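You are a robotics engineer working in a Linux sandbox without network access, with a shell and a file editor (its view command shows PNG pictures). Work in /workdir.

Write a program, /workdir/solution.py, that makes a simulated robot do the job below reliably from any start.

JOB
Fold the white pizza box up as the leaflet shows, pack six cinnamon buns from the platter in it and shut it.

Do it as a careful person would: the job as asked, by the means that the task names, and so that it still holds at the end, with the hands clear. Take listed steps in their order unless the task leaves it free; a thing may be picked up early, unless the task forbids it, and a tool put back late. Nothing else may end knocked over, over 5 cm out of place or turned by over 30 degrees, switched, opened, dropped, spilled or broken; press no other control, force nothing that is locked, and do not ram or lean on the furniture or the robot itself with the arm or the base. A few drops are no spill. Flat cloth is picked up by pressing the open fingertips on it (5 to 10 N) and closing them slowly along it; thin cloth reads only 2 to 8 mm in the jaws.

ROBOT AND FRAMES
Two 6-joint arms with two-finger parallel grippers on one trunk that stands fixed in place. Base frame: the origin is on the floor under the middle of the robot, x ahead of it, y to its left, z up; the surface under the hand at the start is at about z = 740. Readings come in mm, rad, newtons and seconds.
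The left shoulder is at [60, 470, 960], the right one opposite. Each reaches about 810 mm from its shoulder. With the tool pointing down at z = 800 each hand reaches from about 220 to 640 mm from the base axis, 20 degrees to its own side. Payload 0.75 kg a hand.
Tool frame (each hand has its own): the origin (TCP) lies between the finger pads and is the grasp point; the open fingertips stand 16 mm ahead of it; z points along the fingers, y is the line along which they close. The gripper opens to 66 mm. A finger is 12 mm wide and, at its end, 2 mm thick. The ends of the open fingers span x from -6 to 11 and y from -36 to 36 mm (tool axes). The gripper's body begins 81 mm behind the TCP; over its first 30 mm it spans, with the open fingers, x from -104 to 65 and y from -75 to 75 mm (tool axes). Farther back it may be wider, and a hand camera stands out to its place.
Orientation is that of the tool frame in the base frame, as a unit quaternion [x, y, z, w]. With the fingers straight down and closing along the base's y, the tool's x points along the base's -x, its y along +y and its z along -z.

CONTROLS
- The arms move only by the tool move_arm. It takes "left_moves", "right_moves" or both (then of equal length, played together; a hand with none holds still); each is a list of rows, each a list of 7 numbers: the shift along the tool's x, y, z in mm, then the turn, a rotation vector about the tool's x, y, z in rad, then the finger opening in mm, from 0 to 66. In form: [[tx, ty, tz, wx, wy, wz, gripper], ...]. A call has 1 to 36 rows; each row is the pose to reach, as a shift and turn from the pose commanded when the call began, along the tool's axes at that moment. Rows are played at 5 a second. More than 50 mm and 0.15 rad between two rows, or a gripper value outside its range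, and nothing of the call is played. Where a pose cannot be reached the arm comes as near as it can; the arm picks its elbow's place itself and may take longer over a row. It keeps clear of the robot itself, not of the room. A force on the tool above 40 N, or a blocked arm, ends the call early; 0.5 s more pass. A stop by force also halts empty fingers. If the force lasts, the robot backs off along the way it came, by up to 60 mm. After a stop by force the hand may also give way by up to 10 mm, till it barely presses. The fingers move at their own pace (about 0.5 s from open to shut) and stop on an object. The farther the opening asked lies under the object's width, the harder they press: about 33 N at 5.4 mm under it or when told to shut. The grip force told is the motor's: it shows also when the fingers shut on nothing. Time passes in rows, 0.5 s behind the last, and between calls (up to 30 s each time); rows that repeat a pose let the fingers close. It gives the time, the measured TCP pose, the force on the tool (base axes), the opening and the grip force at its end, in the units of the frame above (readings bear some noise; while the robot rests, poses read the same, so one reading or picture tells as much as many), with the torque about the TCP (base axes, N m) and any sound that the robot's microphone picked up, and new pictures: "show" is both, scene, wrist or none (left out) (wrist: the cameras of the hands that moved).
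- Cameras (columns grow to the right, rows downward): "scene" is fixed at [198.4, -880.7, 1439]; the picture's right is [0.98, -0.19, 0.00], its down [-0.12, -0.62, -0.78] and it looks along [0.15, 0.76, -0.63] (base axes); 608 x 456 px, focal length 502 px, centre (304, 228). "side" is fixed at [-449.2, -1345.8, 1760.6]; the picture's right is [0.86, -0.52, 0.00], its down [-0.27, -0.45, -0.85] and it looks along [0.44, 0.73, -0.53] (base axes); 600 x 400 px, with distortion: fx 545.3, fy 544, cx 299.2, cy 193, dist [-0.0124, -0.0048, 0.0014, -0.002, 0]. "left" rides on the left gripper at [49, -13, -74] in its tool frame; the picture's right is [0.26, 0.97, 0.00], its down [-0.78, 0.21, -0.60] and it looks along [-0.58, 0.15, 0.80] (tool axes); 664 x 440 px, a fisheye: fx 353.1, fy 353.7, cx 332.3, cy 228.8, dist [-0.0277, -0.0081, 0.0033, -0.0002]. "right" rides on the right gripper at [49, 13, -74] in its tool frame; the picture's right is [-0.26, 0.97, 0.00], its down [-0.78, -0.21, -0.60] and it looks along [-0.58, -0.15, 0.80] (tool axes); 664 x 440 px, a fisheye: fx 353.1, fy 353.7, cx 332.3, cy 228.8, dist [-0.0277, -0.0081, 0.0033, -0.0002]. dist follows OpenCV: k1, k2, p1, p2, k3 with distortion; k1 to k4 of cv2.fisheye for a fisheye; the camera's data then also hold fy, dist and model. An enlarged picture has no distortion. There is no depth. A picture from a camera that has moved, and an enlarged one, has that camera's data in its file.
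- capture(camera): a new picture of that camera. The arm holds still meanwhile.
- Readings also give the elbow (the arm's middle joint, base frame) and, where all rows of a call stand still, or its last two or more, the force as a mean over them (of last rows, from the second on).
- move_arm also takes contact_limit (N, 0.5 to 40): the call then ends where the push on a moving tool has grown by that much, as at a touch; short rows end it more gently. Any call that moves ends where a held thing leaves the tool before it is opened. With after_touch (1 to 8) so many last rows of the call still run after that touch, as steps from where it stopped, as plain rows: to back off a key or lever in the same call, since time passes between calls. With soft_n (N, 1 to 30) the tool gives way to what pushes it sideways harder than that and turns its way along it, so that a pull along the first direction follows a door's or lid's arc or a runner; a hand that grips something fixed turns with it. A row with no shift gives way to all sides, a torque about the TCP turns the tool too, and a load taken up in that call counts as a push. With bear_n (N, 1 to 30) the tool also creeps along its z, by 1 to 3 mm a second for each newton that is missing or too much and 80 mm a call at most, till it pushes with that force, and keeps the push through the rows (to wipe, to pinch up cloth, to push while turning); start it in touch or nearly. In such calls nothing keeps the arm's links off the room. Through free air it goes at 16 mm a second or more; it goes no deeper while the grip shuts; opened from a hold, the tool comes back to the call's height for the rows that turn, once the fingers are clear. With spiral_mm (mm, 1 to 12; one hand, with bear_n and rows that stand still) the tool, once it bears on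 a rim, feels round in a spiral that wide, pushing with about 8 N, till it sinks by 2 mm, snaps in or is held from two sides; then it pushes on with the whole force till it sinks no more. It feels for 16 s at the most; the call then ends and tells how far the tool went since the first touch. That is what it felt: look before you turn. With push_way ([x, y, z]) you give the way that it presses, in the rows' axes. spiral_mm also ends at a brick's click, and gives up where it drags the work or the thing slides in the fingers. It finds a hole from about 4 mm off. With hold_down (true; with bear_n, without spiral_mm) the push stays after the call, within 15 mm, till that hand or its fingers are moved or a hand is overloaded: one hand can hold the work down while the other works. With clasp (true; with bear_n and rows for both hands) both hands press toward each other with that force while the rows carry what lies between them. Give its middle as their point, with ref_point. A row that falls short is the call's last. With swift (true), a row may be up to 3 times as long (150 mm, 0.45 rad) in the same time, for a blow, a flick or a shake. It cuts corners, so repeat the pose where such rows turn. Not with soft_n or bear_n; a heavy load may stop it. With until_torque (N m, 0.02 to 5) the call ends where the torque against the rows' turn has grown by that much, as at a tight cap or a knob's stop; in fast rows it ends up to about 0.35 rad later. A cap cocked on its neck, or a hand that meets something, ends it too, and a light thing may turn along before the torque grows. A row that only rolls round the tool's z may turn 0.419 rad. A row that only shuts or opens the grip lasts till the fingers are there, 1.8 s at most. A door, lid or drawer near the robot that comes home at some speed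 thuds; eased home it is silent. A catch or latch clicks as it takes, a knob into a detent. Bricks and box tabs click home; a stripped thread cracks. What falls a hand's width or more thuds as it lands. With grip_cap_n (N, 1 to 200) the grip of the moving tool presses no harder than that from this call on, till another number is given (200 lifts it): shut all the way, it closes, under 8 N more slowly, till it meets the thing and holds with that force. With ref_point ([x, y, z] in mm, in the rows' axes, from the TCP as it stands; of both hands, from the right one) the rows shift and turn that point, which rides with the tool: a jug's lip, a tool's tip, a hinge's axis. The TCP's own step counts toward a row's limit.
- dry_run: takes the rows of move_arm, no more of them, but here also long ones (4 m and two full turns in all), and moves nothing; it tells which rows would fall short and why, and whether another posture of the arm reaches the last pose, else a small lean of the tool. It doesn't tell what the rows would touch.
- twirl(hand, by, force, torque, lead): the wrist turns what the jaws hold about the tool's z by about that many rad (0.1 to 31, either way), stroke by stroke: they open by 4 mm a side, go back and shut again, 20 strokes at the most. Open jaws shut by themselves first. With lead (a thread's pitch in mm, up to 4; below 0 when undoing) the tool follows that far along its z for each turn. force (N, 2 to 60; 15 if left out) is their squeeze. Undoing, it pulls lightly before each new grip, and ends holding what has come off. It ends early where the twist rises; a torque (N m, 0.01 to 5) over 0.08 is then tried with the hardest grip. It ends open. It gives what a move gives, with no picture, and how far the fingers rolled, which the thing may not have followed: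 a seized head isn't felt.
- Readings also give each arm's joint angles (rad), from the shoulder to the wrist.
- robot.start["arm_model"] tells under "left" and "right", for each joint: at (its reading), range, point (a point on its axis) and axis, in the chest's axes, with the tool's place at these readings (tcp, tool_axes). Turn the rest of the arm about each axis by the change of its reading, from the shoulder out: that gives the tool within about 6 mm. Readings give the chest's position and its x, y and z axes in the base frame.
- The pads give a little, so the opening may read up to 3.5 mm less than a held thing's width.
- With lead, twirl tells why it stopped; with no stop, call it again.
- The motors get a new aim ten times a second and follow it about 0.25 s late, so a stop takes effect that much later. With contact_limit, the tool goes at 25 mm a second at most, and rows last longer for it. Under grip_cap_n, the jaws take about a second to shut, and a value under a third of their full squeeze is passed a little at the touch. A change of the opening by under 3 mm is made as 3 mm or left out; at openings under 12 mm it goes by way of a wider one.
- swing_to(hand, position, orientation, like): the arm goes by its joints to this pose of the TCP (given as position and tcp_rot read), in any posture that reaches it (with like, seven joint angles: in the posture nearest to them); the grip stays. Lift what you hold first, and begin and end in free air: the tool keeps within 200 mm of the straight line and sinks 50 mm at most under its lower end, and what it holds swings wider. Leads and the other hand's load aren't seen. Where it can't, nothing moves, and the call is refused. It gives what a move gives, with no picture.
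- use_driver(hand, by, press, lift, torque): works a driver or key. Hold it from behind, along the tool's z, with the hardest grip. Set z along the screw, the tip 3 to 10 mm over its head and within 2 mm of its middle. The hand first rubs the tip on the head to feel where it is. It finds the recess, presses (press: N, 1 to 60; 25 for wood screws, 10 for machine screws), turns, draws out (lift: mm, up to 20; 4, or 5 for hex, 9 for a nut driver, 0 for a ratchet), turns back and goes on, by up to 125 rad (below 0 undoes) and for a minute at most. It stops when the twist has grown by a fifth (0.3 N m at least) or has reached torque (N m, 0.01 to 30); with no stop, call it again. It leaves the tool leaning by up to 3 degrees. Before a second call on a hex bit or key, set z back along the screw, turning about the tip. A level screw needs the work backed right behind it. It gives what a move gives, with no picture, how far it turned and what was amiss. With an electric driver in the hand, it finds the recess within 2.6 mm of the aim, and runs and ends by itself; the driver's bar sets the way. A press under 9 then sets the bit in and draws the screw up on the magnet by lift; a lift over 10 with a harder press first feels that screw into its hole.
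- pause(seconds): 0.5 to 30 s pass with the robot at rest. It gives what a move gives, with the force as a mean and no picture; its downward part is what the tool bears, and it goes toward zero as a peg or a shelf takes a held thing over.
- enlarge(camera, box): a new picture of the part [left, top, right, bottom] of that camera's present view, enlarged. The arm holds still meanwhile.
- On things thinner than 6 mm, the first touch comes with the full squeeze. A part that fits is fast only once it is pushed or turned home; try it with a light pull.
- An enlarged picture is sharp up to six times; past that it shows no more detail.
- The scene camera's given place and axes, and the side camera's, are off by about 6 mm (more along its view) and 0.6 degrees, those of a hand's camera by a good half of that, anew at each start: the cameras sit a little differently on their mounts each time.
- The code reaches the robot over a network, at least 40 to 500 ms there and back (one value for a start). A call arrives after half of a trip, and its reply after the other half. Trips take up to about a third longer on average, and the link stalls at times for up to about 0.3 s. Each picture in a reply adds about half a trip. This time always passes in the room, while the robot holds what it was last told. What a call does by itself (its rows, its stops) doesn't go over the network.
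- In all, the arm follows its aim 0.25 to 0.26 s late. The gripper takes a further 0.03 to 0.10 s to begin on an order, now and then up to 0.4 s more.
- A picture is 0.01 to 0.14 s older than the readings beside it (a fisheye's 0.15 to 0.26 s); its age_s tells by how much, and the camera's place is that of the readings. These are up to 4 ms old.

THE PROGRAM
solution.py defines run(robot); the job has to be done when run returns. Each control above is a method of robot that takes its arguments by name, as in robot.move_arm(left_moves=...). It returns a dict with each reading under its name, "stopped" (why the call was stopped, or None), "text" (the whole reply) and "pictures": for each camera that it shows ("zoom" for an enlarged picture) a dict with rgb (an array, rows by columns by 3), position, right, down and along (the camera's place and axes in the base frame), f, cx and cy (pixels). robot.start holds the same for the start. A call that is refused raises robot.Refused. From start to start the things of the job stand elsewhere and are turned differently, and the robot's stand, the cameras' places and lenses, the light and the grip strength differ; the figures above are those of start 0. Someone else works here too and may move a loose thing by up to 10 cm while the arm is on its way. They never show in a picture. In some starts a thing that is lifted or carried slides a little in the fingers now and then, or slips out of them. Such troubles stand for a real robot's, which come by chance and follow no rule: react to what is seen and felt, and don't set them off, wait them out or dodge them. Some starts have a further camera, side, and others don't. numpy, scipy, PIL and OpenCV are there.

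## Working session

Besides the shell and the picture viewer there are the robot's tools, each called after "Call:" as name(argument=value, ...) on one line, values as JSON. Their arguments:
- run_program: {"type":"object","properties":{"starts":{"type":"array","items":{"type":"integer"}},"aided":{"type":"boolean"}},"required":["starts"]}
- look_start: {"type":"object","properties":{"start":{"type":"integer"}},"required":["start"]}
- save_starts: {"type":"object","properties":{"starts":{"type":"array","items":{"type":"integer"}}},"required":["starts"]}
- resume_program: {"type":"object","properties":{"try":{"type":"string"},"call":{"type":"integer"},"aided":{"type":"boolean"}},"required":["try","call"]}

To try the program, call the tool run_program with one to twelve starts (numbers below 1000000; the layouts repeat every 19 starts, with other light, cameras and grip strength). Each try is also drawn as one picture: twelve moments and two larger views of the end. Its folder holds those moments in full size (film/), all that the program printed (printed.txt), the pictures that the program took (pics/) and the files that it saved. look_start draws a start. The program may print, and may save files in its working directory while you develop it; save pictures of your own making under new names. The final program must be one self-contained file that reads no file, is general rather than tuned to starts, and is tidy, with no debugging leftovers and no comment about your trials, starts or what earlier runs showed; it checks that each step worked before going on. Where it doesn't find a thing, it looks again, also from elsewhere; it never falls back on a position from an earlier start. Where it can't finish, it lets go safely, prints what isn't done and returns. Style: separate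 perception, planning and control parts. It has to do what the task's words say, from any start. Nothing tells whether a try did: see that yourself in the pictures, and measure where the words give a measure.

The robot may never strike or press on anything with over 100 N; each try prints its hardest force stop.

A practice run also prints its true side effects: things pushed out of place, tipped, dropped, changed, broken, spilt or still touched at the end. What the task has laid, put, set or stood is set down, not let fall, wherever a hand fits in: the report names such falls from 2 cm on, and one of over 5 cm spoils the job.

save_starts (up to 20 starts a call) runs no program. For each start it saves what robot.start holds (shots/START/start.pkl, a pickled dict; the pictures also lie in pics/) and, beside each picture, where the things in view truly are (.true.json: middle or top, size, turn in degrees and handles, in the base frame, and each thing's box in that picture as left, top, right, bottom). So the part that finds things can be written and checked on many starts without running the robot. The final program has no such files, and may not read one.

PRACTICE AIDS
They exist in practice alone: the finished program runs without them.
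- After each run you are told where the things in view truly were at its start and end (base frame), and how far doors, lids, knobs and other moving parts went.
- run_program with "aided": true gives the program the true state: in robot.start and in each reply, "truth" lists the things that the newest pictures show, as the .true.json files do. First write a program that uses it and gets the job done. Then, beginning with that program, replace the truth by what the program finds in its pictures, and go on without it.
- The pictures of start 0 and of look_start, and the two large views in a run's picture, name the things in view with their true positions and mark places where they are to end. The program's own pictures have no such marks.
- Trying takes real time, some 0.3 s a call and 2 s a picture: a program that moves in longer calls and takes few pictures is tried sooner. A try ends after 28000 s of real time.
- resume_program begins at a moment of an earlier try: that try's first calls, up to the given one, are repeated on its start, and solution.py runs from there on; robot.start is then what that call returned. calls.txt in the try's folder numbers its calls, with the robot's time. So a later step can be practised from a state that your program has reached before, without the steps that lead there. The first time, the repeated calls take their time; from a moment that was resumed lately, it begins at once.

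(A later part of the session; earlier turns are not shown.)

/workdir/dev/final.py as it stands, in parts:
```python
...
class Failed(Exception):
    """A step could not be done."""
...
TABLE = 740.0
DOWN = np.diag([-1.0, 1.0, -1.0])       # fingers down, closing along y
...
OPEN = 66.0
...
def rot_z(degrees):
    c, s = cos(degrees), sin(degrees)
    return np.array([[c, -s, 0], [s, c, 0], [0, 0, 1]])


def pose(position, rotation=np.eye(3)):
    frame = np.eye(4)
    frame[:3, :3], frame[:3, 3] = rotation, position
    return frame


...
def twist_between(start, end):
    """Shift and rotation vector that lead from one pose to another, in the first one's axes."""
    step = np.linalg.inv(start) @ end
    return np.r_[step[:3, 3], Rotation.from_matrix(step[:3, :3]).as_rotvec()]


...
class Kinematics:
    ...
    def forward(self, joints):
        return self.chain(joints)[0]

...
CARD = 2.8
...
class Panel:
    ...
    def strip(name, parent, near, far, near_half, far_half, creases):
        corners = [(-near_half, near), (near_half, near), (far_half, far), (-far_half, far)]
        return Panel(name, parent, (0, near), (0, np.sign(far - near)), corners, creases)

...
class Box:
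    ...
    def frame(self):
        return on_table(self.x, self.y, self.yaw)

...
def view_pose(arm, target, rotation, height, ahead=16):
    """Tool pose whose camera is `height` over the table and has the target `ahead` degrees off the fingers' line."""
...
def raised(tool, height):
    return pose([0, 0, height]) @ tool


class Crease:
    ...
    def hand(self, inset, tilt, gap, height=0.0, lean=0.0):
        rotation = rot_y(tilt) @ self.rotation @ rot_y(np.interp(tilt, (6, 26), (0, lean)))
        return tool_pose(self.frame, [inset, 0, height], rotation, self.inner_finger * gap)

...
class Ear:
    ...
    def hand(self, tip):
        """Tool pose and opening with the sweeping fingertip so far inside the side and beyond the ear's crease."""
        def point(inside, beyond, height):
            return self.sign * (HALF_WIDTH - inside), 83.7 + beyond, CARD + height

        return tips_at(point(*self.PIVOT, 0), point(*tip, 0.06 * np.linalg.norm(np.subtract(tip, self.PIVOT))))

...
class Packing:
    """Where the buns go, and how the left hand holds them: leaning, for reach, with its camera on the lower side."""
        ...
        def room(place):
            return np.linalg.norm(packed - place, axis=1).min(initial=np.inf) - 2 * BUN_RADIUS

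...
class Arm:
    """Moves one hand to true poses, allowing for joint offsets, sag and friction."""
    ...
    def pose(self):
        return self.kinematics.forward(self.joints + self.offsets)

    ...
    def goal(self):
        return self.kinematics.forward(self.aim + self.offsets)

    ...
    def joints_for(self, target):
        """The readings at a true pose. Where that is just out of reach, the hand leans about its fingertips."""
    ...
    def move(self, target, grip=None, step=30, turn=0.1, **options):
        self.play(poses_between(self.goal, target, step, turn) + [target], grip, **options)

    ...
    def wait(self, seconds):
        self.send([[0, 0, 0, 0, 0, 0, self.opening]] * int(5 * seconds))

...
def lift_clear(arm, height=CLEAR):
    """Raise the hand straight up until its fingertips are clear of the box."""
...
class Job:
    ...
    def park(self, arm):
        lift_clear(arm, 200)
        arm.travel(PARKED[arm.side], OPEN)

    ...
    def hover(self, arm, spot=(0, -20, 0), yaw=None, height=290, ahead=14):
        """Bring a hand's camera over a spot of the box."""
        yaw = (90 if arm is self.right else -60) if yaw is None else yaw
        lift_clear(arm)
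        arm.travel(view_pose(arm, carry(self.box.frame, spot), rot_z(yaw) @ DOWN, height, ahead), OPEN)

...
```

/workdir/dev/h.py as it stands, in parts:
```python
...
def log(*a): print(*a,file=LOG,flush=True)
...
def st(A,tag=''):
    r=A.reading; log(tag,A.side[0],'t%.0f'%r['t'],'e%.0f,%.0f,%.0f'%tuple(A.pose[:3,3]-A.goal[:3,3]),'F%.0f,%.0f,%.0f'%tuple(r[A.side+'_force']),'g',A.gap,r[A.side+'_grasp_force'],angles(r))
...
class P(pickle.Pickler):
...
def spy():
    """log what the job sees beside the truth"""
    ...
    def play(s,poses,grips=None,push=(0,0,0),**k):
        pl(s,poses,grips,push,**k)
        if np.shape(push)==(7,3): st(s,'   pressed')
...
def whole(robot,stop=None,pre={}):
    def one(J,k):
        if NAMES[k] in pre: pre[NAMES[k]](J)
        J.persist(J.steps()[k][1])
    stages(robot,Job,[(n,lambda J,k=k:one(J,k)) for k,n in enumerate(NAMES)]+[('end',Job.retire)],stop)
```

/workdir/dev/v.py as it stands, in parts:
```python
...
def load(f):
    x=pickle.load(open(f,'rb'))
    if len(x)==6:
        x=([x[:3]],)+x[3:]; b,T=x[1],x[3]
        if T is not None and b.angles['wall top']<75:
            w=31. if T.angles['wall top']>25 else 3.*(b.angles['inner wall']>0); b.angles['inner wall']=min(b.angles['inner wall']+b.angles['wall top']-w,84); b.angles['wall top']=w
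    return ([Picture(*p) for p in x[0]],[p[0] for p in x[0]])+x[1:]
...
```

Call:
resume_program(try="088_start41", call=859, aided=true)

```text
start 41: the program ran to its end; ended at 1479 s after 33 calls; force stops 4, the hardest at 48 N; side effects: bun broken; picture: runs/089_start41/film.png
truly, at the start (base frame, mm): white pizza box middle [350.0, -173.0, 741.0], turned 168.0 degrees; cinnamon bun middle [358.0, 104.0, 762.0], turned -65.0 degrees; white pizza box inside top [350.0, -174.0, 743.0], turned 168.0 degrees; cinnamon bun middle [273.0, 98.0, 762.0], turned 161.0 degrees; cinnamon bun middle [437.0, 194.0, 762.0], turned 2.0 degrees; cinnamon bun middle [367.0, -80.0, 755.0], turned -19.0 degrees; cinnamon bun middle [443.0, 110.0, 762.0], turned 69.0 degrees; cinnamon bun middle [353.0, 188.0, 762.0], turned -132.0 degrees; white pizza box left side middle [475.0, -200.0, 741.0], turned to 0.0 degrees (shut 90.0, open 0.0); white pizza box front wall middle [374.0, -62.0, 741.0], turned to -0.0 degrees (shut 90.0, open 0.0); white pizza box back wall middle [326.0, -283.0, 741.0], turned to -0.0 degrees (shut 90.0, open 0.0); white pizza box wall top middle [380.0, -33.0, 741.0], turned to 0.0 degrees (shut 90.0, open 0.0); white pizza box left front ear middle [499.0, -90.0, 741.0], turned to 0.0 degrees (shut 90.0, open 0.0); white pizza box right side middle [225.0, -146.0, 741.0], turned to 0.0 degrees (shut 90.0, open 0.0); white pizza box left back ear middle [451.0, -310.0, 741.0], turned to 0.0 degrees (shut 90.0, open 0.0); white pizza box inner wall middle [387.0, -4.0, 741.0], turned to -0.0 degrees (shut 90.0, open 0.0)
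truly, at the end (base frame, mm): white pizza box middle [315.0, -92.0, 741.0], turned -176.0 degrees; cinnamon bun middle [298.0, 168.0, 758.0], turned -59.0 degrees; white pizza box inside top [315.0, -93.0, 743.0], turned -176.0 degrees; cinnamon bun middle [273.0, 98.0, 762.0], turned 161.0 degrees; cinnamon bun middle [437.0, 194.0, 762.0], turned 2.0 degrees; cinnamon bun middle [443.0, 110.0, 762.0], turned 69.0 degrees; cinnamon bun middle [353.0, 188.0, 762.0], turned -132.0 degrees; cinnamon bun middle [358.0, 104.0, 762.0], turned -65.0 degrees; white pizza box wall top middle [310.0, -8.0, 795.0], turned to 86.5 degrees (shut 90.0, open 0.0); white pizza box inner wall middle [310.0, -12.0, 769.0], turned to 92.7 degrees (shut 90.0, open 0.0); white pizza box front wall middle [310.0, -5.0, 768.0], turned to 89.5 degrees (shut 90.0, open 0.0); white pizza box right side middle [214.0, -98.0, 768.0], turned to 89.2 degrees (shut 90.0, open 0.0); white pizza box left front ear middle [382.0, -4.0, 768.0], turned to 89.6 degrees (shut 90.0, open 0.0); white pizza box left side middle [417.0, -85.0, 768.0], turned to 89.2 degrees (shut 90.0, open 0.0); white pizza box right back ear middle [248.0, -180.0, 768.0], turned to 88.2 degrees (shut 90.0, open 0.0); white pizza box lid flap middle [335.0, -383.0, 850.0], turned to 42.8 degrees (shut 90.0, open 0.0)
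truly, parts that move: white pizza box left side turns from 90 (shut) to 0 (open) degrees: 0 at the start, 0 to 144.9 on the way, 89.2 at the end; white pizza box front wall turns from 90 (shut) to 0 (open) degrees: -0 at the start, -0.1 to 93.3 on the way, 89.5 at the end; white pizza box back wall turns from 90 (shut) to 0 (open) degrees: -0 at the start, -0.9 to 24.8 on the way, 24.8 at the end; white pizza box wall top turns from 90 (shut) to 0 (open) degrees: 0 at the start, -0.2 to 87.8 on the way, 86.5 at the end; white pizza box left front ear turns from 90 (shut) to 0 (open) degrees: 0 at the start, -26 to 105.1 on the way, 89.6 at the end; white pizza box right side turns from 90 (shut) to 0 (open) degrees: 0 at the start, 0 to 140.5 on the way, 89.2 at the end; white pizza box left back ear turns from 90 (shut) to 0 (open) degrees: 0 at the start, -26.2 to 89 on the way, 88.9 at the end; white pizza box inner wall turns from 90 (shut) to 0 (open) degrees: -0 at the start, -0 to 153.9 on the way, 92.7 at the end
```

```bash
cd /workdir; cut -c1-200 runs/089_start41/log.txt | grep -v zoom | head -40; ls runs/089_start41/pics
```

```text
== pack
   c 860 2 tcp [ 283.  -256.5 1071.4] goal [ 285.  -257.6 1071.3] F [1.1, -2.0, -2.8] q [  48.  -10.    0.  193.   72.  106. -138.] bun [264. 187. 762.]
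   c 861 8 tcp [ 309.5 -538.  1040. ] goal [ 310. -540. 1040.] F [2.0, -2.0, -2.0] q [  48.  -10.    0.  193.   72.  106. -138.] bun [264. 187. 762.]
   c 862 15 tcp [ 300.4  131.1 1029.7] goal [ 300.  130. 1030.] F [-5.2, 9.8, -4.7] q [ 95.  20.   0. 142.   5. 152.  94.] bun [264. 187. 762.]
   c 864 2 tcp [ 300.6  130.7 1030. ] goal [ 300.  130. 1030.] F [-5.0, 7.4, -3.9] q [ 95.  20.   0. 142.   5. 152.  94.] bun [264. 187. 762.]
   c 865 6 tcp [284.5 -31.1 969.7] goal [284.9 -34.7 962.8] F [-7.3, 15.1, -5.7] q [114.  74.   0.  76.   5. 162.  60.] bun [264. 187. 762.]
   c 866 2 tcp [285.4 -37.9 955. ] goal [285.  -34.6 962.8] F [-7.7, 18.9, -4.2] q [114.  78.   0.  71.   6. 162.  61.] bun [264. 187. 762.]
  buns 867 t1455 3/6 4,7
packed
   c 868 2 tcp [285.5 -38.1 955.1] goal [284.8 -34.7 962.8] F [-7.5, 17.2, -4.1] q [114.  78.   0.  71.   6. 162.  61.] bun [264. 187. 762.]
   rezero l 1,-3,-8
   c 869 7 tcp [305.1 196.  957.3] goal [303.2 197.3 962.7] F [6.5, -7.5, 0.8] q [ 84.  10.   0. 180.   4. 126.  30.] bun [264. 187. 762.]
   c 871 2 tcp [306.3 197.5 957.2] goal [305.1 196.  957.3] F [3.8, -4.0, -0.3] q [ 84.  10.   0. 180.   3. 126.  30.] bun [264. 187. 762.]
   c 872 12 tcp [274.2 235.4 870.6] goal [272.9 235.  872.3] F [4.7, -4.8, -1.5] q [  60.   -0.    0.  234.   63.   70. -157.] bun [264. 187. 762.]
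   c 874 4 tcp [268.8 208.3 806.1] goal [268.6 206.  808.3] F [-3.5, 4.1, 4.8] q [  68.   22.    0.  235.   86.   49. -176.] bun [294. 183. 762.]
   c 877 2 tcp [269.1 206.  807.8] goal [268.6 206.  808.3] F [-0.9, 0.9, -6.0] q [  68.   22.    0.  234.   86.   50. -174.] bun [294. 183. 762.]
   c 879 2 tcp [270.5 205.  809.8] goal [268.6 206.  808.3] F [5.8, -4.8, -3.9] q [  68.   22.    0.  234.   87.   49. -176.] bun [294. 183. 762.]
   c 881 2 tcp [268.3 206.  807.8] goal [268.6 206.  808.3] F [1.6, -0.6, 3.5] q [  68.   22.    0.  234.   86.   49. -177.] bun [294. 183. 762.]
   c 883 4 tcp [273.9 185.9 781.2] goal [266.1 189.9 771.8] F [-3.7, 8.1, 16.6] q [  72.   33.    0.  231.  106.   40. -194.] bun [301. 166. 756.]
   c 885 4 tcp [263.3 188.9 865. ] goal [266.1 189.9 866. ] F [-0.9, 0.9, -7.2] q [  74.    7.    0.  227.   64.   64. -145.] bun [298. 168. 758.]
   c 887 2 tcp [263.6 188.8 865.3] goal [266.1 189.9 866. ] F [-0.6, 0.3, -6.8] q [  74.    7.    0.  227.   64.   64. -145.] bun [298. 168. 758.]
   c 889 13 tcp [280.3 -32.8 972.1] goal [284.9 -33.3 962.7] F [-7.0, 15.7, -4.4] q [114.  74.   0.  73.   6. 164.  60.] bun [298. 168. 758.]
   rezero l -5,0,9
   c 891 2 tcp [285.4 -36.6 952.7] goal [284.9 -33.3 962.7] F [-8.8, 18.1, -3.4] q [114.  79.   0.  72.   5. 163.  60.] bun [298. 168. 758.]
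                  ~~~~~~~~~^^^^^^^^^^^^^^^^^
  File "/workdir/dev/final.py", line 1281, in send
    why = self.call(rows, **options)
  File "solution.py", line 12, in call
    if s.robot.n>890: raise Failed('enough')
                      ^^^^^^^^^^^^^^^^^^^^^^
final.Failed: enough

925_left.json
925_left.png
929_left.json
929_left.png
932_left.json
932_left.png
935_left.json
935_left.png
937_scene.json
937_scene.png
938_zoom.json
938_zoom.png
940_zoom.json
940_zoom.png
942_zoom.json
942_zoom.png
944_zoom.json
944_zoom.png
946_zoom.json
946_zoom.png
948_zoom.json
948_zoom.png
950_zoom.json
950_zoom.png
952_zoom.json
952_zoom.png
954_zoom.json
954_zoom.png
```

```bash
cd /workdir; dev/G 88_43 pack 120 150 | grep -v "rezero\|^  buns"; dev/G 88_43 shut 40 200
```

```text
look 958 l t1912 [316 -96 9] d11,-0,-0 
packed
  at bun d7,-2,1 l t1931 e-1,0,1 F7,-6,-5 g 65.8 0.1 [316 -96 9] lf 42 
  grip l t1936 e-0,-1,-1 F-0,1,-6 g 43.0 2.6 [316 -96 9] lf 42 
  moved None l t1950 e1,3,-6 F-8,16,4 g 54.0 0.1 [316 -96 9] bw 24 lbe 89 rbe 86 
look 981 l t1955 [316 -96 9] d11,-0,-1 
packed 56,-34
  at bun d10,-4,-0 l t1975 e-1,-3,-0 F-6,4,4 g 65.9 0.1 [316 -96 9] lf 42 
  grip l t1980 e1,-1,-0 F-1,1,-5 g 42.8 1.7 [316 -96 9] lf 42 
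  grip l t1984 e2,5,-18 F-4,7,2 g 42.8 2.3 [316 -96 9] bw 24 lbe 89 rbe 86 
  moved None l t1997 e-0,1,1 F1,-3,4 g 53.8 0.0 [316 -96 9] lf 42 
look 1007 l t2003 [316 -96 9] d11,-0,-0 
look 1010 l t2008 [316 -96 9] d11,-1,-0 
look 1013 l t2013 [316 -96 9] d11,-0,-1 
look 1016 l t2020 [316 -96 9] d10,-1,-1 
packed 56,-34
  at bun d11,-2,1 l t2037 e1,-1,1 F-4,4,4 g 65.8 0.1 [316 -96 9] lf 42 
  grip l t2041 e2,-3,-0 F1,-2,-6 g 44.4 1.4 [316 -96 9] lf 42 
  grip l t2046 e2,6,-21 F-5,9,4 g 44.4 1.3 [316 -96 9] bw 24 lbe 89 rbe 86 
  moved None l t2058 e1,1,0 F-1,0,4 g 54.4 0.1 [316 -96 9] lf 42 
look 1041 l t2066 [316 -96 9] d11,-1,-0 
look 1045 l t2073 [316 -96 9] d11,-1,-1 
look 1048 l t2078 [316 -96 9] d11,-0,-1 
look 1051 l t2085 [316 -96 9] d10,-1,-1 
packed 56,-34
  at bun d11,-2,-1 l t2102 e1,-1,-1 F-4,5,5 g 66.0 0.0 [316 -96 9] lf 42 
  grip l t2107 e0,-4,3 F2,-2,-5 g 43.0 2.5 [316 -96 9] lf 42 
  grip l t2112 e-1,4,-19 F-1,1,3 g 43.0 1.9 [316 -96 9] bw 24 lbe 89 rbe 86 
  moved None l t2127 e1,2,-1 F1,-0,4 g 54.0 0.0 [316 -96 9] lf 42 
look 1077 l t2133 [316 -96 9] d10,-1,-0 
look 1080 l t2139 [316 -96 9] d11,-1,-1 
look 1083 l t2144 [316 -96 9] d11,-0,-1 lf 39/42
look 1086 l t2151 [316 -96 9] d10,-1,-1 lf 39/42
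packed 56,-34
  at bun d10,0,0 l t2169 e-0,0,0 F-4,5,4 g 66.0 0.0 [316 -96 9] lf 42 
  grip l t2174 e-1,-1,2 F-0,-0,-6 g 43.8 2.0 [316 -96 9] lf 42 
  moved None l t2186 e0,-1,1 F-1,1,3 g 53.8 0.1 [316 -96 9] bw 24 lbe 89 rbe 86 
look 1109 l t2192 [316 -96 9] d11,-1,-0 
packed -59,-37 56,-34
  at bun d8,-2,1 l t2213 e-2,0,1 F-5,8,4 g 65.8 0.1 [316 -96 9] 
  grip l t2218 e-1,-1,1 F2,-1,-6 g 45.5 1.0 [316 -96 9] 
  moved None l t2231 e1,-3,1 F-6,18,3 g 53.5 0.1 [316 -96 9] bw 24 lbe 89 rbe 86 
look 1133 l t2236 [316 -96 9] d11,-0,-0 
packed -59,-38 57,-35 -4,-36
  at bun d11,0,1 l t2254 e1,-0,1 F9,-5,-6 g 65.5 0.1 [316 -96 9] lf 42 
  grip l t2259 e0,-4,-1 F1,1,-6 g 45.4 1.5 [316 -96 9] lf 42 
  moved None l t2272 e-0,-2,-2 F2,-2,3 g 54.2 0.0 [316 -96 9] bw 24 lbe 89 
look 1157 l t2278 [316 -96 9] d10,-0,-0 
packed -59,-38 58,22 57,-35 -3,-37
  at bun d11,-1,1 l t2293 e-1,-0,1 F-4,7,3 g 66.0 0.0 [316 -96 9] 
  grip l t2297 e0,0,-0 F1,1,-6 g 41.5 3.9 [316 -96 9] 
  moved None l t2304 e-1,2,-1 F-7,10,5 g 54.5 0.0 [316 -96 9] bw 24 rbe 86 
look 1175 l t2311 [316 -96 9] d10,-0,-1 
packed -58,27 -59,-38 58,21 56,-34 -4,-36
  at bun d11,-1,0 l t2333 e-1,-0,0 F7,-10,-5 g 66.0 0.0 [316 -96 9] lbe 89 
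  grip l t2338 e-0,-0,1 F0,0,-7 g 43.9 1.8 [316 -96 9] lbe 89 
  moved None l t2346 e-1,4,-3 F-1,6,3 g 53.9 0.0 [316 -96 9] lbe 89 
look 1199 l t2351 [316 -96 9] d10,-0,-0 
packed -59,27 -59,-38 0,27 59,21 57,-35 -4,-36
CKPT pack call 1200 t2354 real 395 [316 -96 9] rbe 86 
look 1203 l t2358 [316 -96 9] d10,-0,-0 lf 38/42
look 1206 r t2364 [316 -96 9] d11,0,-0 
  swing_over None l t2374 e1,-0,-2 F2,-2,18 g 0.0 19.1 [316 -96 9] 
  backstop uvh 1,-86,47 r t2393 e0,0,1 F-1,-6,5 g 62.4 0.8 [316 -96 9] bw 90 l 57 lf 42 
   pressed l t2403 e0,1,-0 F-4,12,5 g 44.5 1.1 [314 -93 9] bw 90 l 59 lbe 90 lf 73 llw 90 rbe 90 rlw 93 
  bend_flap None l t2403 e0,1,-0 F-4,12,5 g 44.5 1.1 [314 -93 9] bw 90 l 59 lbe 90 lf 73 llw 90 rbe 90 rlw 93 
  tuck True l t2410 e1,-6,4 F-4,8,3 g 50.3 0.8 [314 -90 9] bw 86 l 80 lbe 89 lf 92 rbe 89 
  press_home None l t2424 e8,-1,5 F3,-1,-5 g 50.2 0.3 [314 -91 9] l 85 lf 92 llw 90 
is_shut False 88+84 [314 -91 9] bw 87 l 85 lf 92 
look 1242 l t2443 [314 -91 9] d11,-1,-0 z-1.2 a-0.0,0.1 lf 80/92 llw 96/90
look 1245 r t2449 [314 -91 9] d7,-3,-0 lf 80/92 llw 96/90
  press_home None l t2464 e2,-2,-0 F3,-5,-5 g 50.0 0.0 [314 -91 9] l 94 lf 86 llw 89 
is_shut False 89+81 [314 -91 9] l 94 lf 86 
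look 1259 l t2482 [314 -91 9] d8,-2,-0 z-2.0 a0.0,0.0 
look 1262 r t2486 [314 -91 9] d7,0,-0 
  press_home None l t2499 e1,-1,-2 F1,-0,-6 g 50.2 0.0 [314 -91 9] l 94 lf 86 llw 89 
is_shut False 90+81 [314 -91 9] l 94 lf 86 
look 1276 l t2517 [314 -91 9] d7,-2,-0 z-1.7 a0.1,0.0 l 85/94
look 1279 r t2522 [314 -91 9] d7,-0,-0 
  press_home None l t2536 e0,-2,-1 F1,1,-6 g 50.2 0.0 [314 -91 9] l 94 lf 86 llw 89 
is_shut True 89+83 [314 -91 9] l 94 lf 86 
CKPT shut call 1291 t2553 real 217 [314 -91 9] l 94 lf 86 
```

```bash
cd /workdir; sed -n '/^def platter_holds/,$p' src/b_perception.py; grep -n "^def \|^class " src/b_perception.py; sed -n 1,75p src/b_perception.py
```

```text
def platter_holds(platter, xy):
    return np.all(abs((xy - platter[:2, 3]) @ platter[:2, :2]) < PLATTER / 2, -1)


def find_platter(picture):
    """The frame of the platter, a brown rectangle that is darker than the table all round; None if not seen."""
    rgb, shown = picture.from_above(WORK_AREA, PLATTER_TOP)
    level = np.log(rgb[..., 1] + 5)
    brown = (rgb[..., 0] > 1.2 * rgb[..., 1]) & shown
    patch, best, best_score = Grid((-180, 181), (-180, 181), WORK_AREA.step), None, 0.3
    for yaw in range(-90, 90, 2):
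        place = on_table(0, 0, yaw)
        local = carry(np.linalg.inv(place), patch.points(TABLE))
        score = 0
        for axis, sign in itertools.product((0, 1), (-1, 1)):
            shift = sign * 5 * place[:2, axis] / WORK_AREA.step
            outer, inner = (cv2.warpAffine(np.float32(np.dstack([level, brown, shown])),
                                           np.c_[np.eye(2), -k * shift], level.shape[::-1]) for k in (1, -1))
            step = np.clip((outer[..., 0] - inner[..., 0]) / 0.25, 0, 1) * inner[..., 1] * outer[..., 2]
            edge = np.float32((abs(sign * local[..., axis] - PLATTER[axis] / 2) < 2)
                              & (abs(local[..., 1 - axis]) < PLATTER[1 - axis] / 2))
            score = score + cv2.filter2D(step, -1, edge / edge.sum() / 4, borderType=cv2.BORDER_CONSTANT)
        score = gaussian_filter(score, 1.0)
        if score.max() > best_score:
            best_score, best = score.max(), on_table(*WORK_AREA.xy.reshape(-1, 2)[score.argmax()], yaw)
    return best


def find_buns(picture, floor, centre, reach):
    """The middles (x, y) of the buns that lie at about this height near a point, the clearest first.

    A bun shows as an orange patch whose edges, those of its spiral too, run round one point.
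    """
    grid = Grid((centre[0] - reach, centre[0] + reach), (centre[1] - reach, centre[1] + reach), 1.0)
    offsets = Grid((-30, 31), (-30, 31), 1.0).xy @ [1, 1j]
    radius, around = abs(offsets), (offsets / np.maximum(abs(offsets), 1)) ** 2

    def roundness(height, inner, outer):
        rgb, shown = picture.from_above(grid, floor + height)
        slope_y, slope_x = np.gradient(np.log(rgb + 8), axis=(0, 1))
        slope = slope_x + 1j * slope_y
        edges = np.sum(slope ** 2, -1) / (np.sum(abs(slope) ** 2, -1) + 0.04 ** 2) * shown
        ring = (radius > inner) & (radius < outer)
        orange = np.float32(shown & (rgb[..., 0] > 1.25 * rgb[..., 1]) & (rgb[..., 1] > 1.1 * rgb[..., 2]))
        return (sum(cv2.filter2D(part(edges), -1, part(around) * ring / ring.sum()) for part in (np.real, np.imag)),
                cv2.blur(orange, (30, 30)))

    spiral, orange = roundness(BUN_HEIGHT - 1, 5, 20)
    outline = roundness(BUN_HEIGHT / 2, BUN_RADIUS - 3, BUN_RADIUS + 2)[0]
    score, found = gaussian_filter(spiral + outline, 1.5) * (orange > 0.5), []
    while score.max() > 0.6:
        found.append(grid.xy.reshape(-1, 2)[score.argmax()])
        score[np.linalg.norm(grid.xy - found[-1], axis=-1) < 1.6 * BUN_RADIUS] = 0
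    return np.reshape(found, (-1, 2))


def merge_buns(known, seen):
    """The known buns, and those of the newly seen ones that lie elsewhere."""
    return np.vstack([known] + [bun for bun in seen if np.all(np.linalg.norm(known - bun, axis=1) > 1.4 * BUN_RADIUS)])
10:def given_place(picture):
15:class Picture:
79:def pixel_normals(picture, points, tangents, toward):
87:class Edges:
136:def fit_edges(pictures, box, hinges, spread, reaches):
171:def search_place(pictures, box, names, shift, turn, count=8):
186:def search_angle(pictures, box, hinge, worked):
200:def fit_box(pictures, box, worked):
221:def track_box(pictures, box, worked=(), shift=20, turn=5):
240:def card_likeness(rgb):
248:def find_blank(picture, box):
264:def sight_blank(picture, box):
278:def finger_edges(gap):
291:def finger_hulls(tool, gap):
299:def sight_fingers(pictures, mount, gap):
317:def calibrate(arms, sightings, fingers, box):
348:def standing_things(pictures, box):
369:def platter_holds(platter, xy):
373:def find_platter(picture):
397:def find_buns(picture, floor, centre, reach):
425:def merge_buns(known, seen):


# ======================================================================================
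# Perception
# ======================================================================================

WORK_AREA = Grid((120, 820), (-760, 380), 3.0)


def given_place(picture):
    u, _, v = np.linalg.svd(np.stack([picture["right"], picture["down"], picture["along"]], 1))
    return pose(picture["position"], u @ v)


class Picture:
    """A picture with its lens and with the place of its camera in the base frame."""

    def __init__(self, data, place=None, fingers=()):
        self.place = given_place(data) if place is None else place
        self.fisheye = data.get("model") == "fisheye"
        self.lens = np.array([data["f"], data.get("fy", data["f"])])
        self.centre = np.array([data["cx"], data["cy"]]) - 0.5
        self.distortion = np.asarray(data.get("dist", np.zeros(5)), float)
        self.rgb = gaussian_filter(np.asarray(data["rgb"], np.float32), (0.7, 0.7, 0))
        whiteness = self.rgb[..., 2] - 0.45 * self.rgb[..., 0]
        self.whiteness = whiteness / max(np.percentile(whiteness, 95), 10)
        spread = self.rgb[..., 0] - self.rgb[..., 2]
        dark = (self.rgb.max(-1) < 0.33 * np.percentile(self.rgb.max(-1), 90)) & (spread < 0.3 * self.rgb[..., 0] + 3)
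        hidden = cv2.erode(dark.astype(np.uint8), np.ones((7, 7)))
        for corners in fingers:
            cv2.fillConvexPoly(hidden, cv2.convexHull(np.int32(self.pixels(corners))), 1)
        self.hidden = cv2.dilate(hidden, np.ones((13, 13)))

    def pixels(self, points, place=None):
        x, y, z = np.moveaxis(carry(np.linalg.inv(self.place if place is None else place), points), -1, 0)
        k = self.distortion
        if self.fisheye:
            radius = np.hypot(x, y) + 1e-9
            angle = np.minimum(np.arctan2(radius, z), 1.45)
            scale = angle * np.polyval([*k[3::-1], 1], angle ** 2) / radius
            x, y = x * scale, y * scale
        else:
            x, y = (np.clip(c / np.maximum(z, 1e-3), -1.2, 1.2) for c in (x, y))
            square = x * x + y * y
            scale = np.polyval([k[4], k[1], k[0], 1], square)
            x, y = (x * scale + 2 * k[2] * x * y + k[3] * (square + 2 * x * x),
                    y * scale + k[2] * (square + 2 * y * y) + 2 * k[3] * x * y)
        return np.stack([x, y], -1) * self.lens + self.centre

    @staticmethod
    def sample(image, pixels, order=1, outside=0):
        return map_coordinates(image, [pixels[..., 1], pixels[..., 0]], order=order, cval=outside)

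    def shows(self, pixels):
        return self.sample(self.hidden, pixels, 0, 1) == 0

    def centre_on(self, height):
        """Where the middle of the picture lies on a level plane, but no farther off than the camera is high."""
        eye, along = self.place[:3, 3], self.place[:3, 2]
        return eye[:2] + along[:2] * (eye[2] - height) / max(-along[2], 0.7)

    def from_above(self, grid, height):
        """The picture laid on a level plane, and a mask of the cells that it shows."""
        pixels = self.pixels(grid.points(height)).astype(np.float32)
        return cv2.remap(self.rgb, pixels[..., 0], pixels[..., 1], cv2.INTER_LINEAR), self.shows(pixels)

    def steps(self, image, pixels, normals, reach):
        """Where the image falls most steeply along each normal: the distance and the fall."""
        along = np.arange(-reach - 1, reach + 1.01, 0.5)
        probes = pixels[:, None] + normals[:, None] * along[:, None]
        values = self.sample(image, probes)
        fall = (values[:, :-2] - values[:, 2:]) * (1 - 0.4 * (along[1:-1] / reach) ** 2)
        best, row = np.clip(fall.argmax(1), 1, fall.shape[1] - 2), np.arange(len(fall))
        before, peak, after = (fall[row, best + k] for k in (-1, 0, 1))
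        shift = np.clip((before - after) / (2 * (before - 2 * peak + after) - 1e-9), -1, 1)
```

```bash
cd /workdir; cat > solution.py <<'E'
import sys; sys.path.insert(0,'/workdir/dev')
from h import *
spy()
def run(robot):
    def pre(J):
        def travel(s,target,grip=None,step=44):
            start, joints = s.goal, s.joints_for(target)
            path = [s.kinematics.forward(s.aim + share * (joints - s.aim) + s.offsets) for share in np.linspace(0, 1, 21)]
            turn = sum(np.linalg.norm(twist_between(a, b)[3:]) for a, b in zip(path, path[1:]))
            count = int(max(np.linalg.norm(target[:3, 3] - start[:3, 3]) / step, turn / 0.13)) + 1
            poses = [pose(start[:3, 3] + share * (target[:3, 3] - start[:3, 3]), s.kinematics.forward(s.aim + share * (joints - s.aim) + s.offsets)[:3, :3]) for share in np.arange(1, count + 1) / count]
            s.play(poses + [target], grip)
            o=[]
            for k in range(3):
                o.append('e%.1f,%.1f,%.1f'%tuple(s.pose[:3,3]-s.goal[:3,3])+' dq %s'%np.round((s.joints-s.aim)*1000).astype(int).tolist()); s.wait(0.4)
            log('T',target[:3,3],np.round(s.aim*100).astype(int).tolist(),'way',s.way.astype(int).tolist()); log('     ',' | '.join(o))
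        Arm.travel=travel
        L=J.left
        for k in range(2):
            L.travel(pose([300,130,1030],DOWN))
            J.hover(L,(0,0,0),-30,300,24)
            L.travel(view_pose(L, J.room.platter[:3, 3], rot_z(-30) @ DOWN, 300, 22), OPEN)
            J.hover(L,(0,0,0),-75,280,24)
            if k==0: J.park(J.right)
            for slot,opt in ((0,(25,32)),(1,(-10,30,6)),(1,(-10,24,0))):
                L.travel(raised(Packing.hand([273,98,750],0,24),80))
                T=J.frame@Packing.hand([*Packing.SLOTS[slot],CARD],*opt)
                L.travel(raised(T,TABLE+104-T[2,3]),step=36)
                L.move(raised(T,30),step=25); st(L,'down'); L.wait(0.4); st(L,'wait'); lift_clear(L)
        raise Failed('enough')
    whole(robot,'pack',{'pack':lambda J:(J.park(J.right),pre(J))})
E
```

```text
(no output)
```

Call:
resume_program(try="088_start41", call=859, aided=true)

```text
start 41: the program ran to its end; ended at 1587 s after 111 calls; force stops 0; side effects: none; picture: runs/090_start41/film.png
truly, at the start (base frame, mm): white pizza box middle [350.0, -173.0, 741.0], turned 168.0 degrees; cinnamon bun middle [358.0, 104.0, 762.0], turned -65.0 degrees; white pizza box inside top [350.0, -174.0, 743.0], turned 168.0 degrees; cinnamon bun middle [273.0, 98.0, 762.0], turned 161.0 degrees; cinnamon bun middle [437.0, 194.0, 762.0], turned 2.0 degrees; cinnamon bun middle [367.0, -80.0, 755.0], turned -19.0 degrees; cinnamon bun middle [443.0, 110.0, 762.0], turned 69.0 degrees; cinnamon bun middle [353.0, 188.0, 762.0], turned -132.0 degrees; white pizza box left side middle [475.0, -200.0, 741.0], turned to 0.0 degrees (shut 90.0, open 0.0); white pizza box front wall middle [374.0, -62.0, 741.0], turned to -0.0 degrees (shut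 90.0, open 0.0); white pizza box back wall middle [326.0, -283.0, 741.0], turned to -0.0 degrees (shut 90.0, open 0.0); white pizza box wall top middle [380.0, -33.0, 741.0], turned to 0.0 degrees (shut 90.0, open 0.0); white pizza box left front ear middle [499.0, -90.0, 741.0], turned to 0.0 degrees (shut 90.0, open 0.0); white pizza box right side middle [225.0, -146.0, 741.0], turned to 0.0 degrees (shut 90.0, open 0.0); white pizza box left back ear middle [451.0, -310.0, 741.0], turned to 0.0 degrees (shut 90.0, open 0.0); white pizza box inner wall middle [387.0, -4.0, 741.0], turned to -0.0 degrees (shut 90.0, open 0.0)
truly, at the end (base frame, mm): white pizza box middle [315.0, -91.0, 741.0], turned -176.0 degrees; cinnamon bun middle [264.0, 187.0, 762.0], turned -58.0 degrees; white pizza box inside top [315.0, -93.0, 743.0], turned -176.0 degrees; cinnamon bun middle [273.0, 98.0, 762.0], turned 161.0 degrees; cinnamon bun middle [437.0, 194.0, 762.0], turned 2.0 degrees; cinnamon bun middle [443.0, 110.0, 762.0], turned 69.0 degrees; cinnamon bun middle [353.0, 188.0, 762.0], turned -132.0 degrees; cinnamon bun middle [358.0, 104.0, 762.0], turned -65.0 degrees; white pizza box right back ear middle [248.0, -180.0, 768.0], turned to 88.2 degrees (shut 90.0, open 0.0); white pizza box right side middle [213.0, -98.0, 768.0], turned to 89.2 degrees (shut 90.0, open 0.0); white pizza box back wall middle [322.0, -202.0, 753.0], turned to 24.8 degrees (shut 90.0, open 0.0); white pizza box wall top middle [309.0, -8.0, 795.0], turned to 86.5 degrees (shut 90.0, open 0.0); white pizza box inner wall middle [310.0, -12.0, 769.0], turned to 92.7 degrees (shut 90.0, open 0.0); white pizza box left back ear middle [393.0, -170.0, 768.0], turned to 88.9 degrees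 (shut 90.0, open 0.0); white pizza box front wall middle [309.0, -5.0, 768.0], turned to 89.5 degrees (shut 90.0, open 0.0); white pizza box right lid wing middle [232.0, -301.0, 817.0], turned to 91.6 degrees (shut 90.0, open 0.0)
truly, parts that move: white pizza box left side turns from 90 (shut) to 0 (open) degrees: 0 at the start, 0 to 89.2 on the way, 89.2 at the end; white pizza box front wall turns from 90 (shut) to 0 (open) degrees: -0 at the start, -0 to 89.5 on the way, 89.5 at the end; white pizza box back wall turns from 90 (shut) to 0 (open) degrees: -0 at the start, -0 to 24.8 on the way, 24.8 at the end; white pizza box wall top turns from 90 (shut) to 0 (open) degrees: 0 at the start, 0 to 86.5 on the way, 86.5 at the end; white pizza box left front ear turns from 90 (shut) to 0 (open) degrees: 0 at the start, 0 to 0 on the way, 0 at the end; white pizza box right side turns from 90 (shut) to 0 (open) degrees: 0 at the start, 0 to 89.2 on the way, 89.2 at the end; white pizza box left back ear turns from 90 (shut) to 0 (open) degrees: 0 at the start, 0 to 88.9 on the way, 88.9 at the end; white pizza box inner wall turns from 90 (shut) to 0 (open) degrees: -0 at the start, -0 to 92.7 on the way, 92.7 at the end
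```

```bash
cd /workdir; cut -c1-170 runs/090_start41/log.txt | sed -E 's/\[315.*//' | head -52
```

```text
== pack
T [ 300.  130. 1030.] [-95, 20, 142, -5, 152, -93] way [-1, 1, -1, 1, 1, -1]
      e1.2,1.2,-0.4 dq [2, -1, 3, 3, -2, -1] | e1.2,1.2,-0.4 dq [2, -1, 3, 3, -2, -5] | e1.2,1.0,-0.3 dq [3, -2, 3, 2, -4, -7]
T [285.  -35.1 962.7] [-114, 76, 74, -5, 162, -60] way [-1, -1, 1, 1, -1, 1]
      e-1.9,2.5,5.3 dq [-3, -21, 20, 3, -3, 2] | e-1.9,2.4,5.5 dq [-3, -20, 18, 3, -2, 2] | e-1.8,2.3,5.6 dq [-3, -23, 23, 3, -6, 2]
T [303.2 197.3 962.7] [-83, 7, 182, -5, 125, -29] way [1, -1, 1, 1, -1, 1]
      e3.3,2.9,-0.1 dq [9, 2, -2, 5, 3, 6] | e3.5,3.1,-0.1 dq [10, 2, -2, 5, 3, 7] | e3.4,3.2,-0.2 dq [10, 2, -1, 5, 3, 7]
T [313.9 -14.  942.7] [-108, 75, 82, -5, 157, 25] way [-1, 1, -1, 1, 1, 1]
      e0.7,2.4,-1.8 dq [2, -5, 15, 3, -5, -1] | e0.7,2.4,-1.8 dq [2, -5, 15, 3, -5, -1] | e0.7,2.3,-1.8 dq [2, -4, 14, 3, -5, 1]
T [ 310. -540. 1040.] [-29, -33, 198, 2, 152, -25] way [-1, 1, -1, 1, -1, -1]
      e1.0,0.1,1.6 dq [0, -2, -4, 2, -1, -9] | e1.0,0.1,1.6 dq [0, -2, -4, 2, -1, -9] | e1.0,0.1,1.6 dq [0, -2, -4, 2, -1, -9]
T [273.   98.2 851.8] [-93, 27, 203, -53, 54, 103] way [1, -1, 1, -1, -1, 1]
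      e1.7,1.4,-2.2 dq [5, 6, -1, 1, 2, 3] | e1.8,1.6,-2.1 dq [6, 6, -1, 1, 2, 3] | e1.8,1.7,-2.1 dq [6, 5, -1, 0, 2, 3]
T [ 378.5 -120.9  844. ] [-107, 93, 91, -3, 74, -1] way [-1, 1, -1, 1, 1, -1]
      e0.6,4.3,-2.6 dq [4, -12, 33, 2, -19, -2] | e0.7,4.2,-2.5 dq [3, -12, 30, 5, -17, -5] | e0.7,4.1,-2.5 dq [3, -11, 30, 5, -16, -5]
down l t1487 e0,5,-5 F-0,-0,4 g 66.0 0.1 
wait l t1488 e0,5,-5 F-0,0,3 g 66.0 0.1 
T [273.   98.2 851.8] [-93, 27, 203, -53, 54, 103] way [1, -1, 1, -1, -1, 1]
      e2.7,0.6,0.0 dq [7, 3, -5, 0, 5, 3] | e2.5,0.9,0.0 dq [7, 2, -3, -1, 4, 2] | e2.5,1.0,0.0 dq [7, 1, -3, -1, 4, 3]
T [ 264.8 -130.3  844. ] [-113, 88, 101, -49, 88, 74] way [-1, 1, -1, 1, 1, -1]
      e0.6,-0.4,-1.9 dq [0, 5, -3, 2, -2, -2] | e0.7,-0.6,-1.9 dq [0, 6, -5, 2, -1, -3] | e0.7,-0.7,-1.8 dq [0, 6, -6, 3, -1, -3]
down l t1501 e0,1,-4 F2,-3,4 g 66.0 0.1 
wait l t1502 e-0,1,-5 F1,-2,4 g 66.0 0.0 
T [273.   98.2 851.8] [-93, 27, 203, -53, 54, 103] way [1, -1, 1, 1, -1, 1]
      e1.2,3.1,-2.3 dq [6, 1, 8, -2, -6, 10] | e1.2,3.3,-2.3 dq [5, 0, 8, 2, -6, 6] | e1.2,3.4,-2.3 dq [5, 0, 9, 2, -6, 7]
T [ 263.7 -131.2  844. ] [-117, 90, 93, -28, 95, 60] way [-1, 1, -1, 1, 1, -1]
      e0.7,1.6,-3.5 dq [2, 0, 11, 0, -9, -4] | e0.8,1.4,-3.5 dq [1, 2, 8, 2, -7, -6] | e0.8,1.3,-3.4 dq [1, 2, 7, 3, -6, -6]
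down l t1516 e1,2,-5 F1,-4,4 g 66.0 0.0 
wait l t1517 e0,3,-5 F2,-3,3 g 66.0 0.1 
T [ 300.  130. 1030.] [-95, 20, 142, -5, 152, -93] way [1, -1, 1, 1, 1, -1]
      e1.0,2.1,-0.7 dq [3, -5, 9, 5, -6, -7] | e1.0,2.2,-0.6 dq [2, -4, 8, 6, -4, -9] | e0.9,2.4,-0.6 dq [2, -5, 9, 6, -4, -9]
T [285.  -35.1 962.7] [-114, 76, 74, -5, 162, -60] way [-1, -1, 1, 1, -1, 1]
      e-1.8,1.5,5.1 dq [-3, -15, 11, 3, 1, -3] | e-1.8,1.3,6.3 dq [-3, -13, 3, 3, 7, -1] | e-1.7,1.2,6.4 dq [-4, -14, 4, 5, 5, -2]
T [303.2 197.3 962.7] [-83, 7, 182, -5, 125, -29] way [1, -1, 1, 1, -1, 1]
      e0.1,-0.1,0.6 dq [-2, 1, -3, 3, 4, -6] | e0.0,-0.0,0.5 dq [-2, 0, -2, 3, 3, -6] | e0.0,0.1,0.5 dq [-1, 0, -2, 3, 3, -6]
T [313.9 -14.  942.7] [-108, 75, 82, -5, 157, 25] way [-1, 1, -1, 1, 1, 1]
      e2.1,2.3,-1.1 dq [4, 2, -1, 4, 6, 1] | e2.2,2.2,-1.0 dq [4, 3, -2, 4, 7, 1] | e2.2,2.1,-0.9 dq [4, 4, -4, 4, 7, 1]
T [273.   98.2 851.8] [-93, 27, 203, -53, 54, 103] way [1, -1, 1, -1, -1, 1]
      e1.6,2.1,-1.6 dq [6, 3, 0, 2, 3, 4] | e1.6,2.2,-1.6 dq [6, 3, 1, 1, 3, 3] | e1.6,2.4,-1.6 dq [7, 3, 1, 1, 3, 3]
T [ 378.5 -120.9  844. ] [-107, 93, 91, -3, 74, -1] way [-1, 1, -1, 1, 1, -1]
      e1.8,3.5,-3.3 dq [5, -4, 19, 0, -12, 0] | e1.7,3.4,-3.4 dq [6, -4, 20, -4, -14, 6] | e1.7,3.2,-3.4 dq [5, -4, 18, -4, -13, 6]
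down l t1555 e2,4,-5 F1,0,4 g 66.0 0.1 
wait l t1556 e2,4,-5 F0,1,2 g 66.0 0.0 
T [273.   98.2 851.8] [-93, 27, 203, -53, 54, 103] way [1, -1, 1, -1, -1, 1]
      e1.2,1.5,-1.8 dq [4, 3, 3, -2, -4, 4] | e1.2,1.7,-1.9 dq [4, 2, 4, -2, -5, 2] | e1.2,1.9,-1.8 dq [4, 2, 5, -2, -5, 2]
T [ 264.8 -130.3  844. ] [-113, 88, 101, -49, 88, 74] way [-1, 1, -1, 1, 1, -1]
      e0.6,2.0,-2.8 dq [1, 1, 4, 8, 1, -6] | e0.7,1.8,-2.6 dq [1, 3, -1, 6, 6, -5] | e0.7,1.7,-2.6 dq [1, 2, 2, 5, 2, -3]
down l t1569 e0,3,-1 F1,-2,4 g 66.0 0.1 
wait l t1570 e0,3,-2 F-0,1,4 g 66.0 0.2 
T [273.   98.2 851.8] [-93, 27, 203, -53, 54, 103] way [1, -1, 1, 1, -1, 1]
      e-0.2,0.5,-2.3 dq [0, 4, 3, -3, -4, -1] | e-0.2,0.6,-2.3 dq [0, 4, 3, -4, -4, 0] | e-0.2,0.8,-2.3 dq [1, 4, 4, -4, -5, 0]
T [ 263.7 -131.2  844. ] [-117, 90, 93, -28, 95, 60] way [-1, 1, -1, 1, 1, -1]
```

```bash
cd /workdir; for d in runs/08[0468]_*; do n=$(awk '/^== pack/,/^CKPT pack/' $d/log.txt | grep -c "moved"); s=$(awk '/^== (pack|clear)/,/^CKPT/' $d/log.txt | grep -c "stopped\|heard\|TILT\|OOR"); echo -n "${d#runs/}:$n/$s "; done; echo; for d in runs/08[0468]_*; do awk '/^== (pack|clear)/,/^CKPT/' $d/log.txt | grep "stopped\|heard\|TILT\|OOR" | head -3 | cut -c1-170 | sed "s/^/${d#runs/}/"; done; python3 - <<'E'
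import re,glob
# jumps of the box between consecutive log lines
for f in sorted(glob.glob('runs/08[468]_*/log.txt')):
    for l in open(f):
        m=re.match(r'look (\d+) (\w) t\d+ \[(\d+) (-?\d+) (-?\d+)\] d(-?\d+),(-?\d+)',l)
        if l.startswith('   LOST'): print(f[5:16],l.strip(),end='; ')
E
```

```text
080_start1:0/0 080_start18:0/0 080_start2:0/0 080_start5:0/0 080_start7:5/7 080_start9:6/0 084_start10:0/0 084_start11:6/0 084_start13:0/0 084_start14:6/0 084_start15:6/0 084_start16:6/0 084_start17:6/0 084_start4:6/0 084_start5:6/0 084_start6:6/0 086_start19:7/0 086_start20:6/0 086_start21:8/0 086_start22:7/0 086_start24:6/0 086_start26:8/0 086_start27:7/0 086_start28:6/0 086_start29:0/0 086_start31:7/0 086_start32:7/0 086_start37:7/0 088_start41:6/0 088_start42:0/0 088_start43:9/0 088_start44:6/0 088_start45:6/0 088_start48:6/0 088_start49:6/0 088_start51:8/0 088_start52:6/0 088_start53:7/0 088_start54:6/0 088_start55:0/0 
080_start7  buns 1112 t1744 4/6 TILT248,-144,755,t180
080_start7  buns 1115 t1748 4/6 TILT248,-144,755,t180
080_start7  buns 1118 t1753 6/6 TILT248,-144,755,t180
084_start16 LOST 1104; 084_start16 LOST 1111; 084_start16 LOST 1114; 084_start16 LOST 1114; 084_start16 LOST 1114; 084_start16 LOST 1134; 084_start5/ LOST 1226; 084_start5/ LOST 1233; 084_start5/ LOST 1253; 084_start5/ LOST 1277; 084_start5/ LOST 1301; 086_start21 LOST 167; 086_start32 LOST 1248; 088_start42 LOST 591; 088_start42 LOST 595; 088_start42 LOST 595; 088_start42 LOST 595; 088_start42 LOST 599; 088_start42 LOST 599; 088_start42 LOST 599; 088_start42 LOST 603; 088_start42 LOST 603; 088_start42 LOST 603; 088_start42 LOST 607; 088_start42 LOST 607; 088_start42 LOST 607; 088_start55 LOST 614; 088_start55 LOST 618; 088_start55 LOST 618; 088_start55 LOST 618; 088_start55 LOST 622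; 088_start55 LOST 622; 088_start55 LOST 622; 088_start55 LOST 626; 088_start55 LOST 626; 088_start55 LOST 626; 088_start55 LOST 630; 088_start55 LOST 630; 088_start55 LOST 630; 
```

```bash
cd /workdir; for r in 86_19 86_21 86_26 86_27 86_31 86_32 86_37 88_51 88_53; do echo "-- $r"; dev/G $r pack 200 110 | grep  "grip\|moved\|^packed" | sed -E 's/\[[0-9].*//; s/ l t[0-9]+//; s/moved None/M/; s/F-?[0-9]+,-?[0-9]+,-?[0-9]+ //' | awk '/^packed/{printf "\nP%d ", NF-1; next}{printf "%s",$0}' | awk '{n=gsub(/grip/,"grip"); if(n!=1 || $0 ~ /g 0\.|g [1-3][0-9]\./ ) print}' ; done; dev/G 86_21 sides 60 150 | grep -B6 -A4 LOST
```

```text
-- 86_19

P0   grip e-1,1,1 g 0.0 15.0   M e-1,0,1 g 53.7 0.1 
P6 
-- 86_21

P0   grip e1,-0,2 g 40.6 3.2   grip e0,3,-12 g 41.2 4.5   M e0,1,1 g 54.0 0.1 
P3   grip e-3,-2,-0 g 0.0 0.2   M e-2,-2,1 g 54.2 0.0 
P6 
-- 86_26

P0   grip e1,-0,-1 g 43.3 2.6   grip e0,3,-11 g 43.3 2.7   M e-0,-0,1 g 54.3 0.1 
P2   grip e-1,-2,1 g 44.1 2.9   grip e-1,3,-14 g 44.1 3.0   M e1,1,-0 g 54.0 0.1 
P6 
-- 86_27

P0   grip e-0,-0,0 g 41.6 4.2   grip e-1,1,-13 g 41.6 4.4   M e-0,3,-0 g 53.5 0.0 
P6 
-- 86_31

P2   grip e1,-3,3 g 40.2 4.6   grip e-1,3,-9 g 39.9 4.6   M e-0,0,2 g 54.2 0.0 
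P2   grip e-1,-1,1 g 37.4 4.7   M e2,-4,4 g 53.9 0.1 
P4   grip e-0,-2,1 g 39.5 1.2   M e1,-2,1 g 54.2 0.1 
P6 
-- 86_32

P4   grip e0,-1,0 g 0.8 0.0   M e0,-1,0 g 53.6 0.2 
P6 
-- 86_37

P1   grip e2,-1,-0 g 41.3 4.0   grip e-2,3,-12 g 41.3 3.7   M e1,2,0 g 54.2 0.1 
P2   grip e4,-1,4 g 39.4 4.0   M e0,-2,3 g 53.4 0.1 
P6 
-- 88_51

P2   grip e-1,-2,0 g 43.2 3.1   grip e3,5,-17 g 43.2 2.8   M e0,0,-2 g 54.1 0.0 
P4   grip e-1,-2,-0 g 0.0 24.4   M e-1,-2,0 g 54.1 0.1 
P6 
-- 88_53

P3   grip e1,-0,2 g 0.0 0.0   M e1,-1,2 g 54.4 0.1 
P6 
   pressed r t233 e-8,-2,1 F-13,-6,21 g 25.9 0.1 [416 -223 1] rbe -9 rfe -9 rs 137
   top tilt 42 g 26 rs 137
look 146 r t239 [423 -222 0] d2,-2,0 rs 81/82
look 150 r t246 [423 -222 0] d2,-2,0 
   down e0.7,-1.5,1.2 F21 h1.0,3.5
   top tilt 41 g 38 ls 11
   LOST 167
look 171 r t284 [416 -224 1] d2,-2,-1 ls 11/11
   down e0.7,-0.4,1.1 F22 h0.8,3.6
   top tilt 54 g 48 ls 69
look 189 r t321 [409 -225 0] d2,-3,-0 ls 32/32
```

```bash
cd /workdir; for r in 88_51 88_53; do dev/G $r pack 200 110 | grep -B1 -A2 "grip.* g 0\.[0-9] "; done; python3 - <<'E'
import pickle,glob,numpy as np,sys
sys.path.insert(0,'dev')
for r in ('086_start19','086_start21','086_start22','086_start32','088_start51','088_start53'):
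    prev=None; print(r)
    for f in sorted(glob.glob(f'runs/{r}/buns*.pkl'),key=lambda f:int(f.split('buns')[-1][:-4])):
        T=pickle.load(open(f,'rb'))[3]
        if len(T)<6: continue
        if prev is not None:
            new=[t for t in T if np.linalg.norm(prev[:,:2]-t[:2],axis=1).min()>4]; old=[t for t in prev if np.linalg.norm(T[:,:2]-t[:2],axis=1).min()>4]
            if len(new)==1 and len(old)==1 and new[0][1]>20: print('  ',f.split('/')[-1],old[0],'->',new[0])
        prev=T
E
```

```text
  at bun d54,-6,0 l t1928 e-1,-0,0 F-7,4,4 g 66.0 0.0 [328 -100 11] lf 42 
  grip l t1935 e-1,-2,-0 F-0,-0,-6 g 0.0 24.4 [328 -100 11] lf 42 
  moved None l t1936 e-1,-2,0 F1,-1,-6 g 54.1 0.1 [328 -100 11] lf 42 
  buns 1099 t1950 4/6 -8,-1
  at bun d-8,81,1 l t1868 e0,-0,1 F-10,5,4 g 66.0 0.0 [314 -102 4] lf 43 rlw 89 
  grip l t1875 e1,-0,2 F-0,0,-6 g 0.0 0.0 [314 -102 4] lf 43 rlw 89 
  moved None l t1876 e1,-1,2 F0,-1,-5 g 54.4 0.1 [314 -102 4] lf 43 rlw 89 
packed -57,-36 54,-37 -3,-38
086_start19
   buns916.pkl [290. 182. 762.   0.] -> [299. 154. 762.   1.]
086_start21
   buns1035.pkl [456. 152. 762.   0.] -> [416. 217. 762.   0.]
086_start22
   buns070.pkl [367. -80. 755.   0.] -> [264. 186. 762.   0.]
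   buns875.pkl [264. 186. 762.   0.] -> [270. 165. 759.   3.]
086_start32
   buns1110.pkl [458. 181. 762.   0.] -> [382. 143. 762.   0.]
088_start51
   buns1093.pkl [458. 181. 762.   0.] -> [404. 182. 762.   0.]
088_start53
   buns990.pkl [544. 149. 762.   0.] -> [452. 134. 762.   0.]
```

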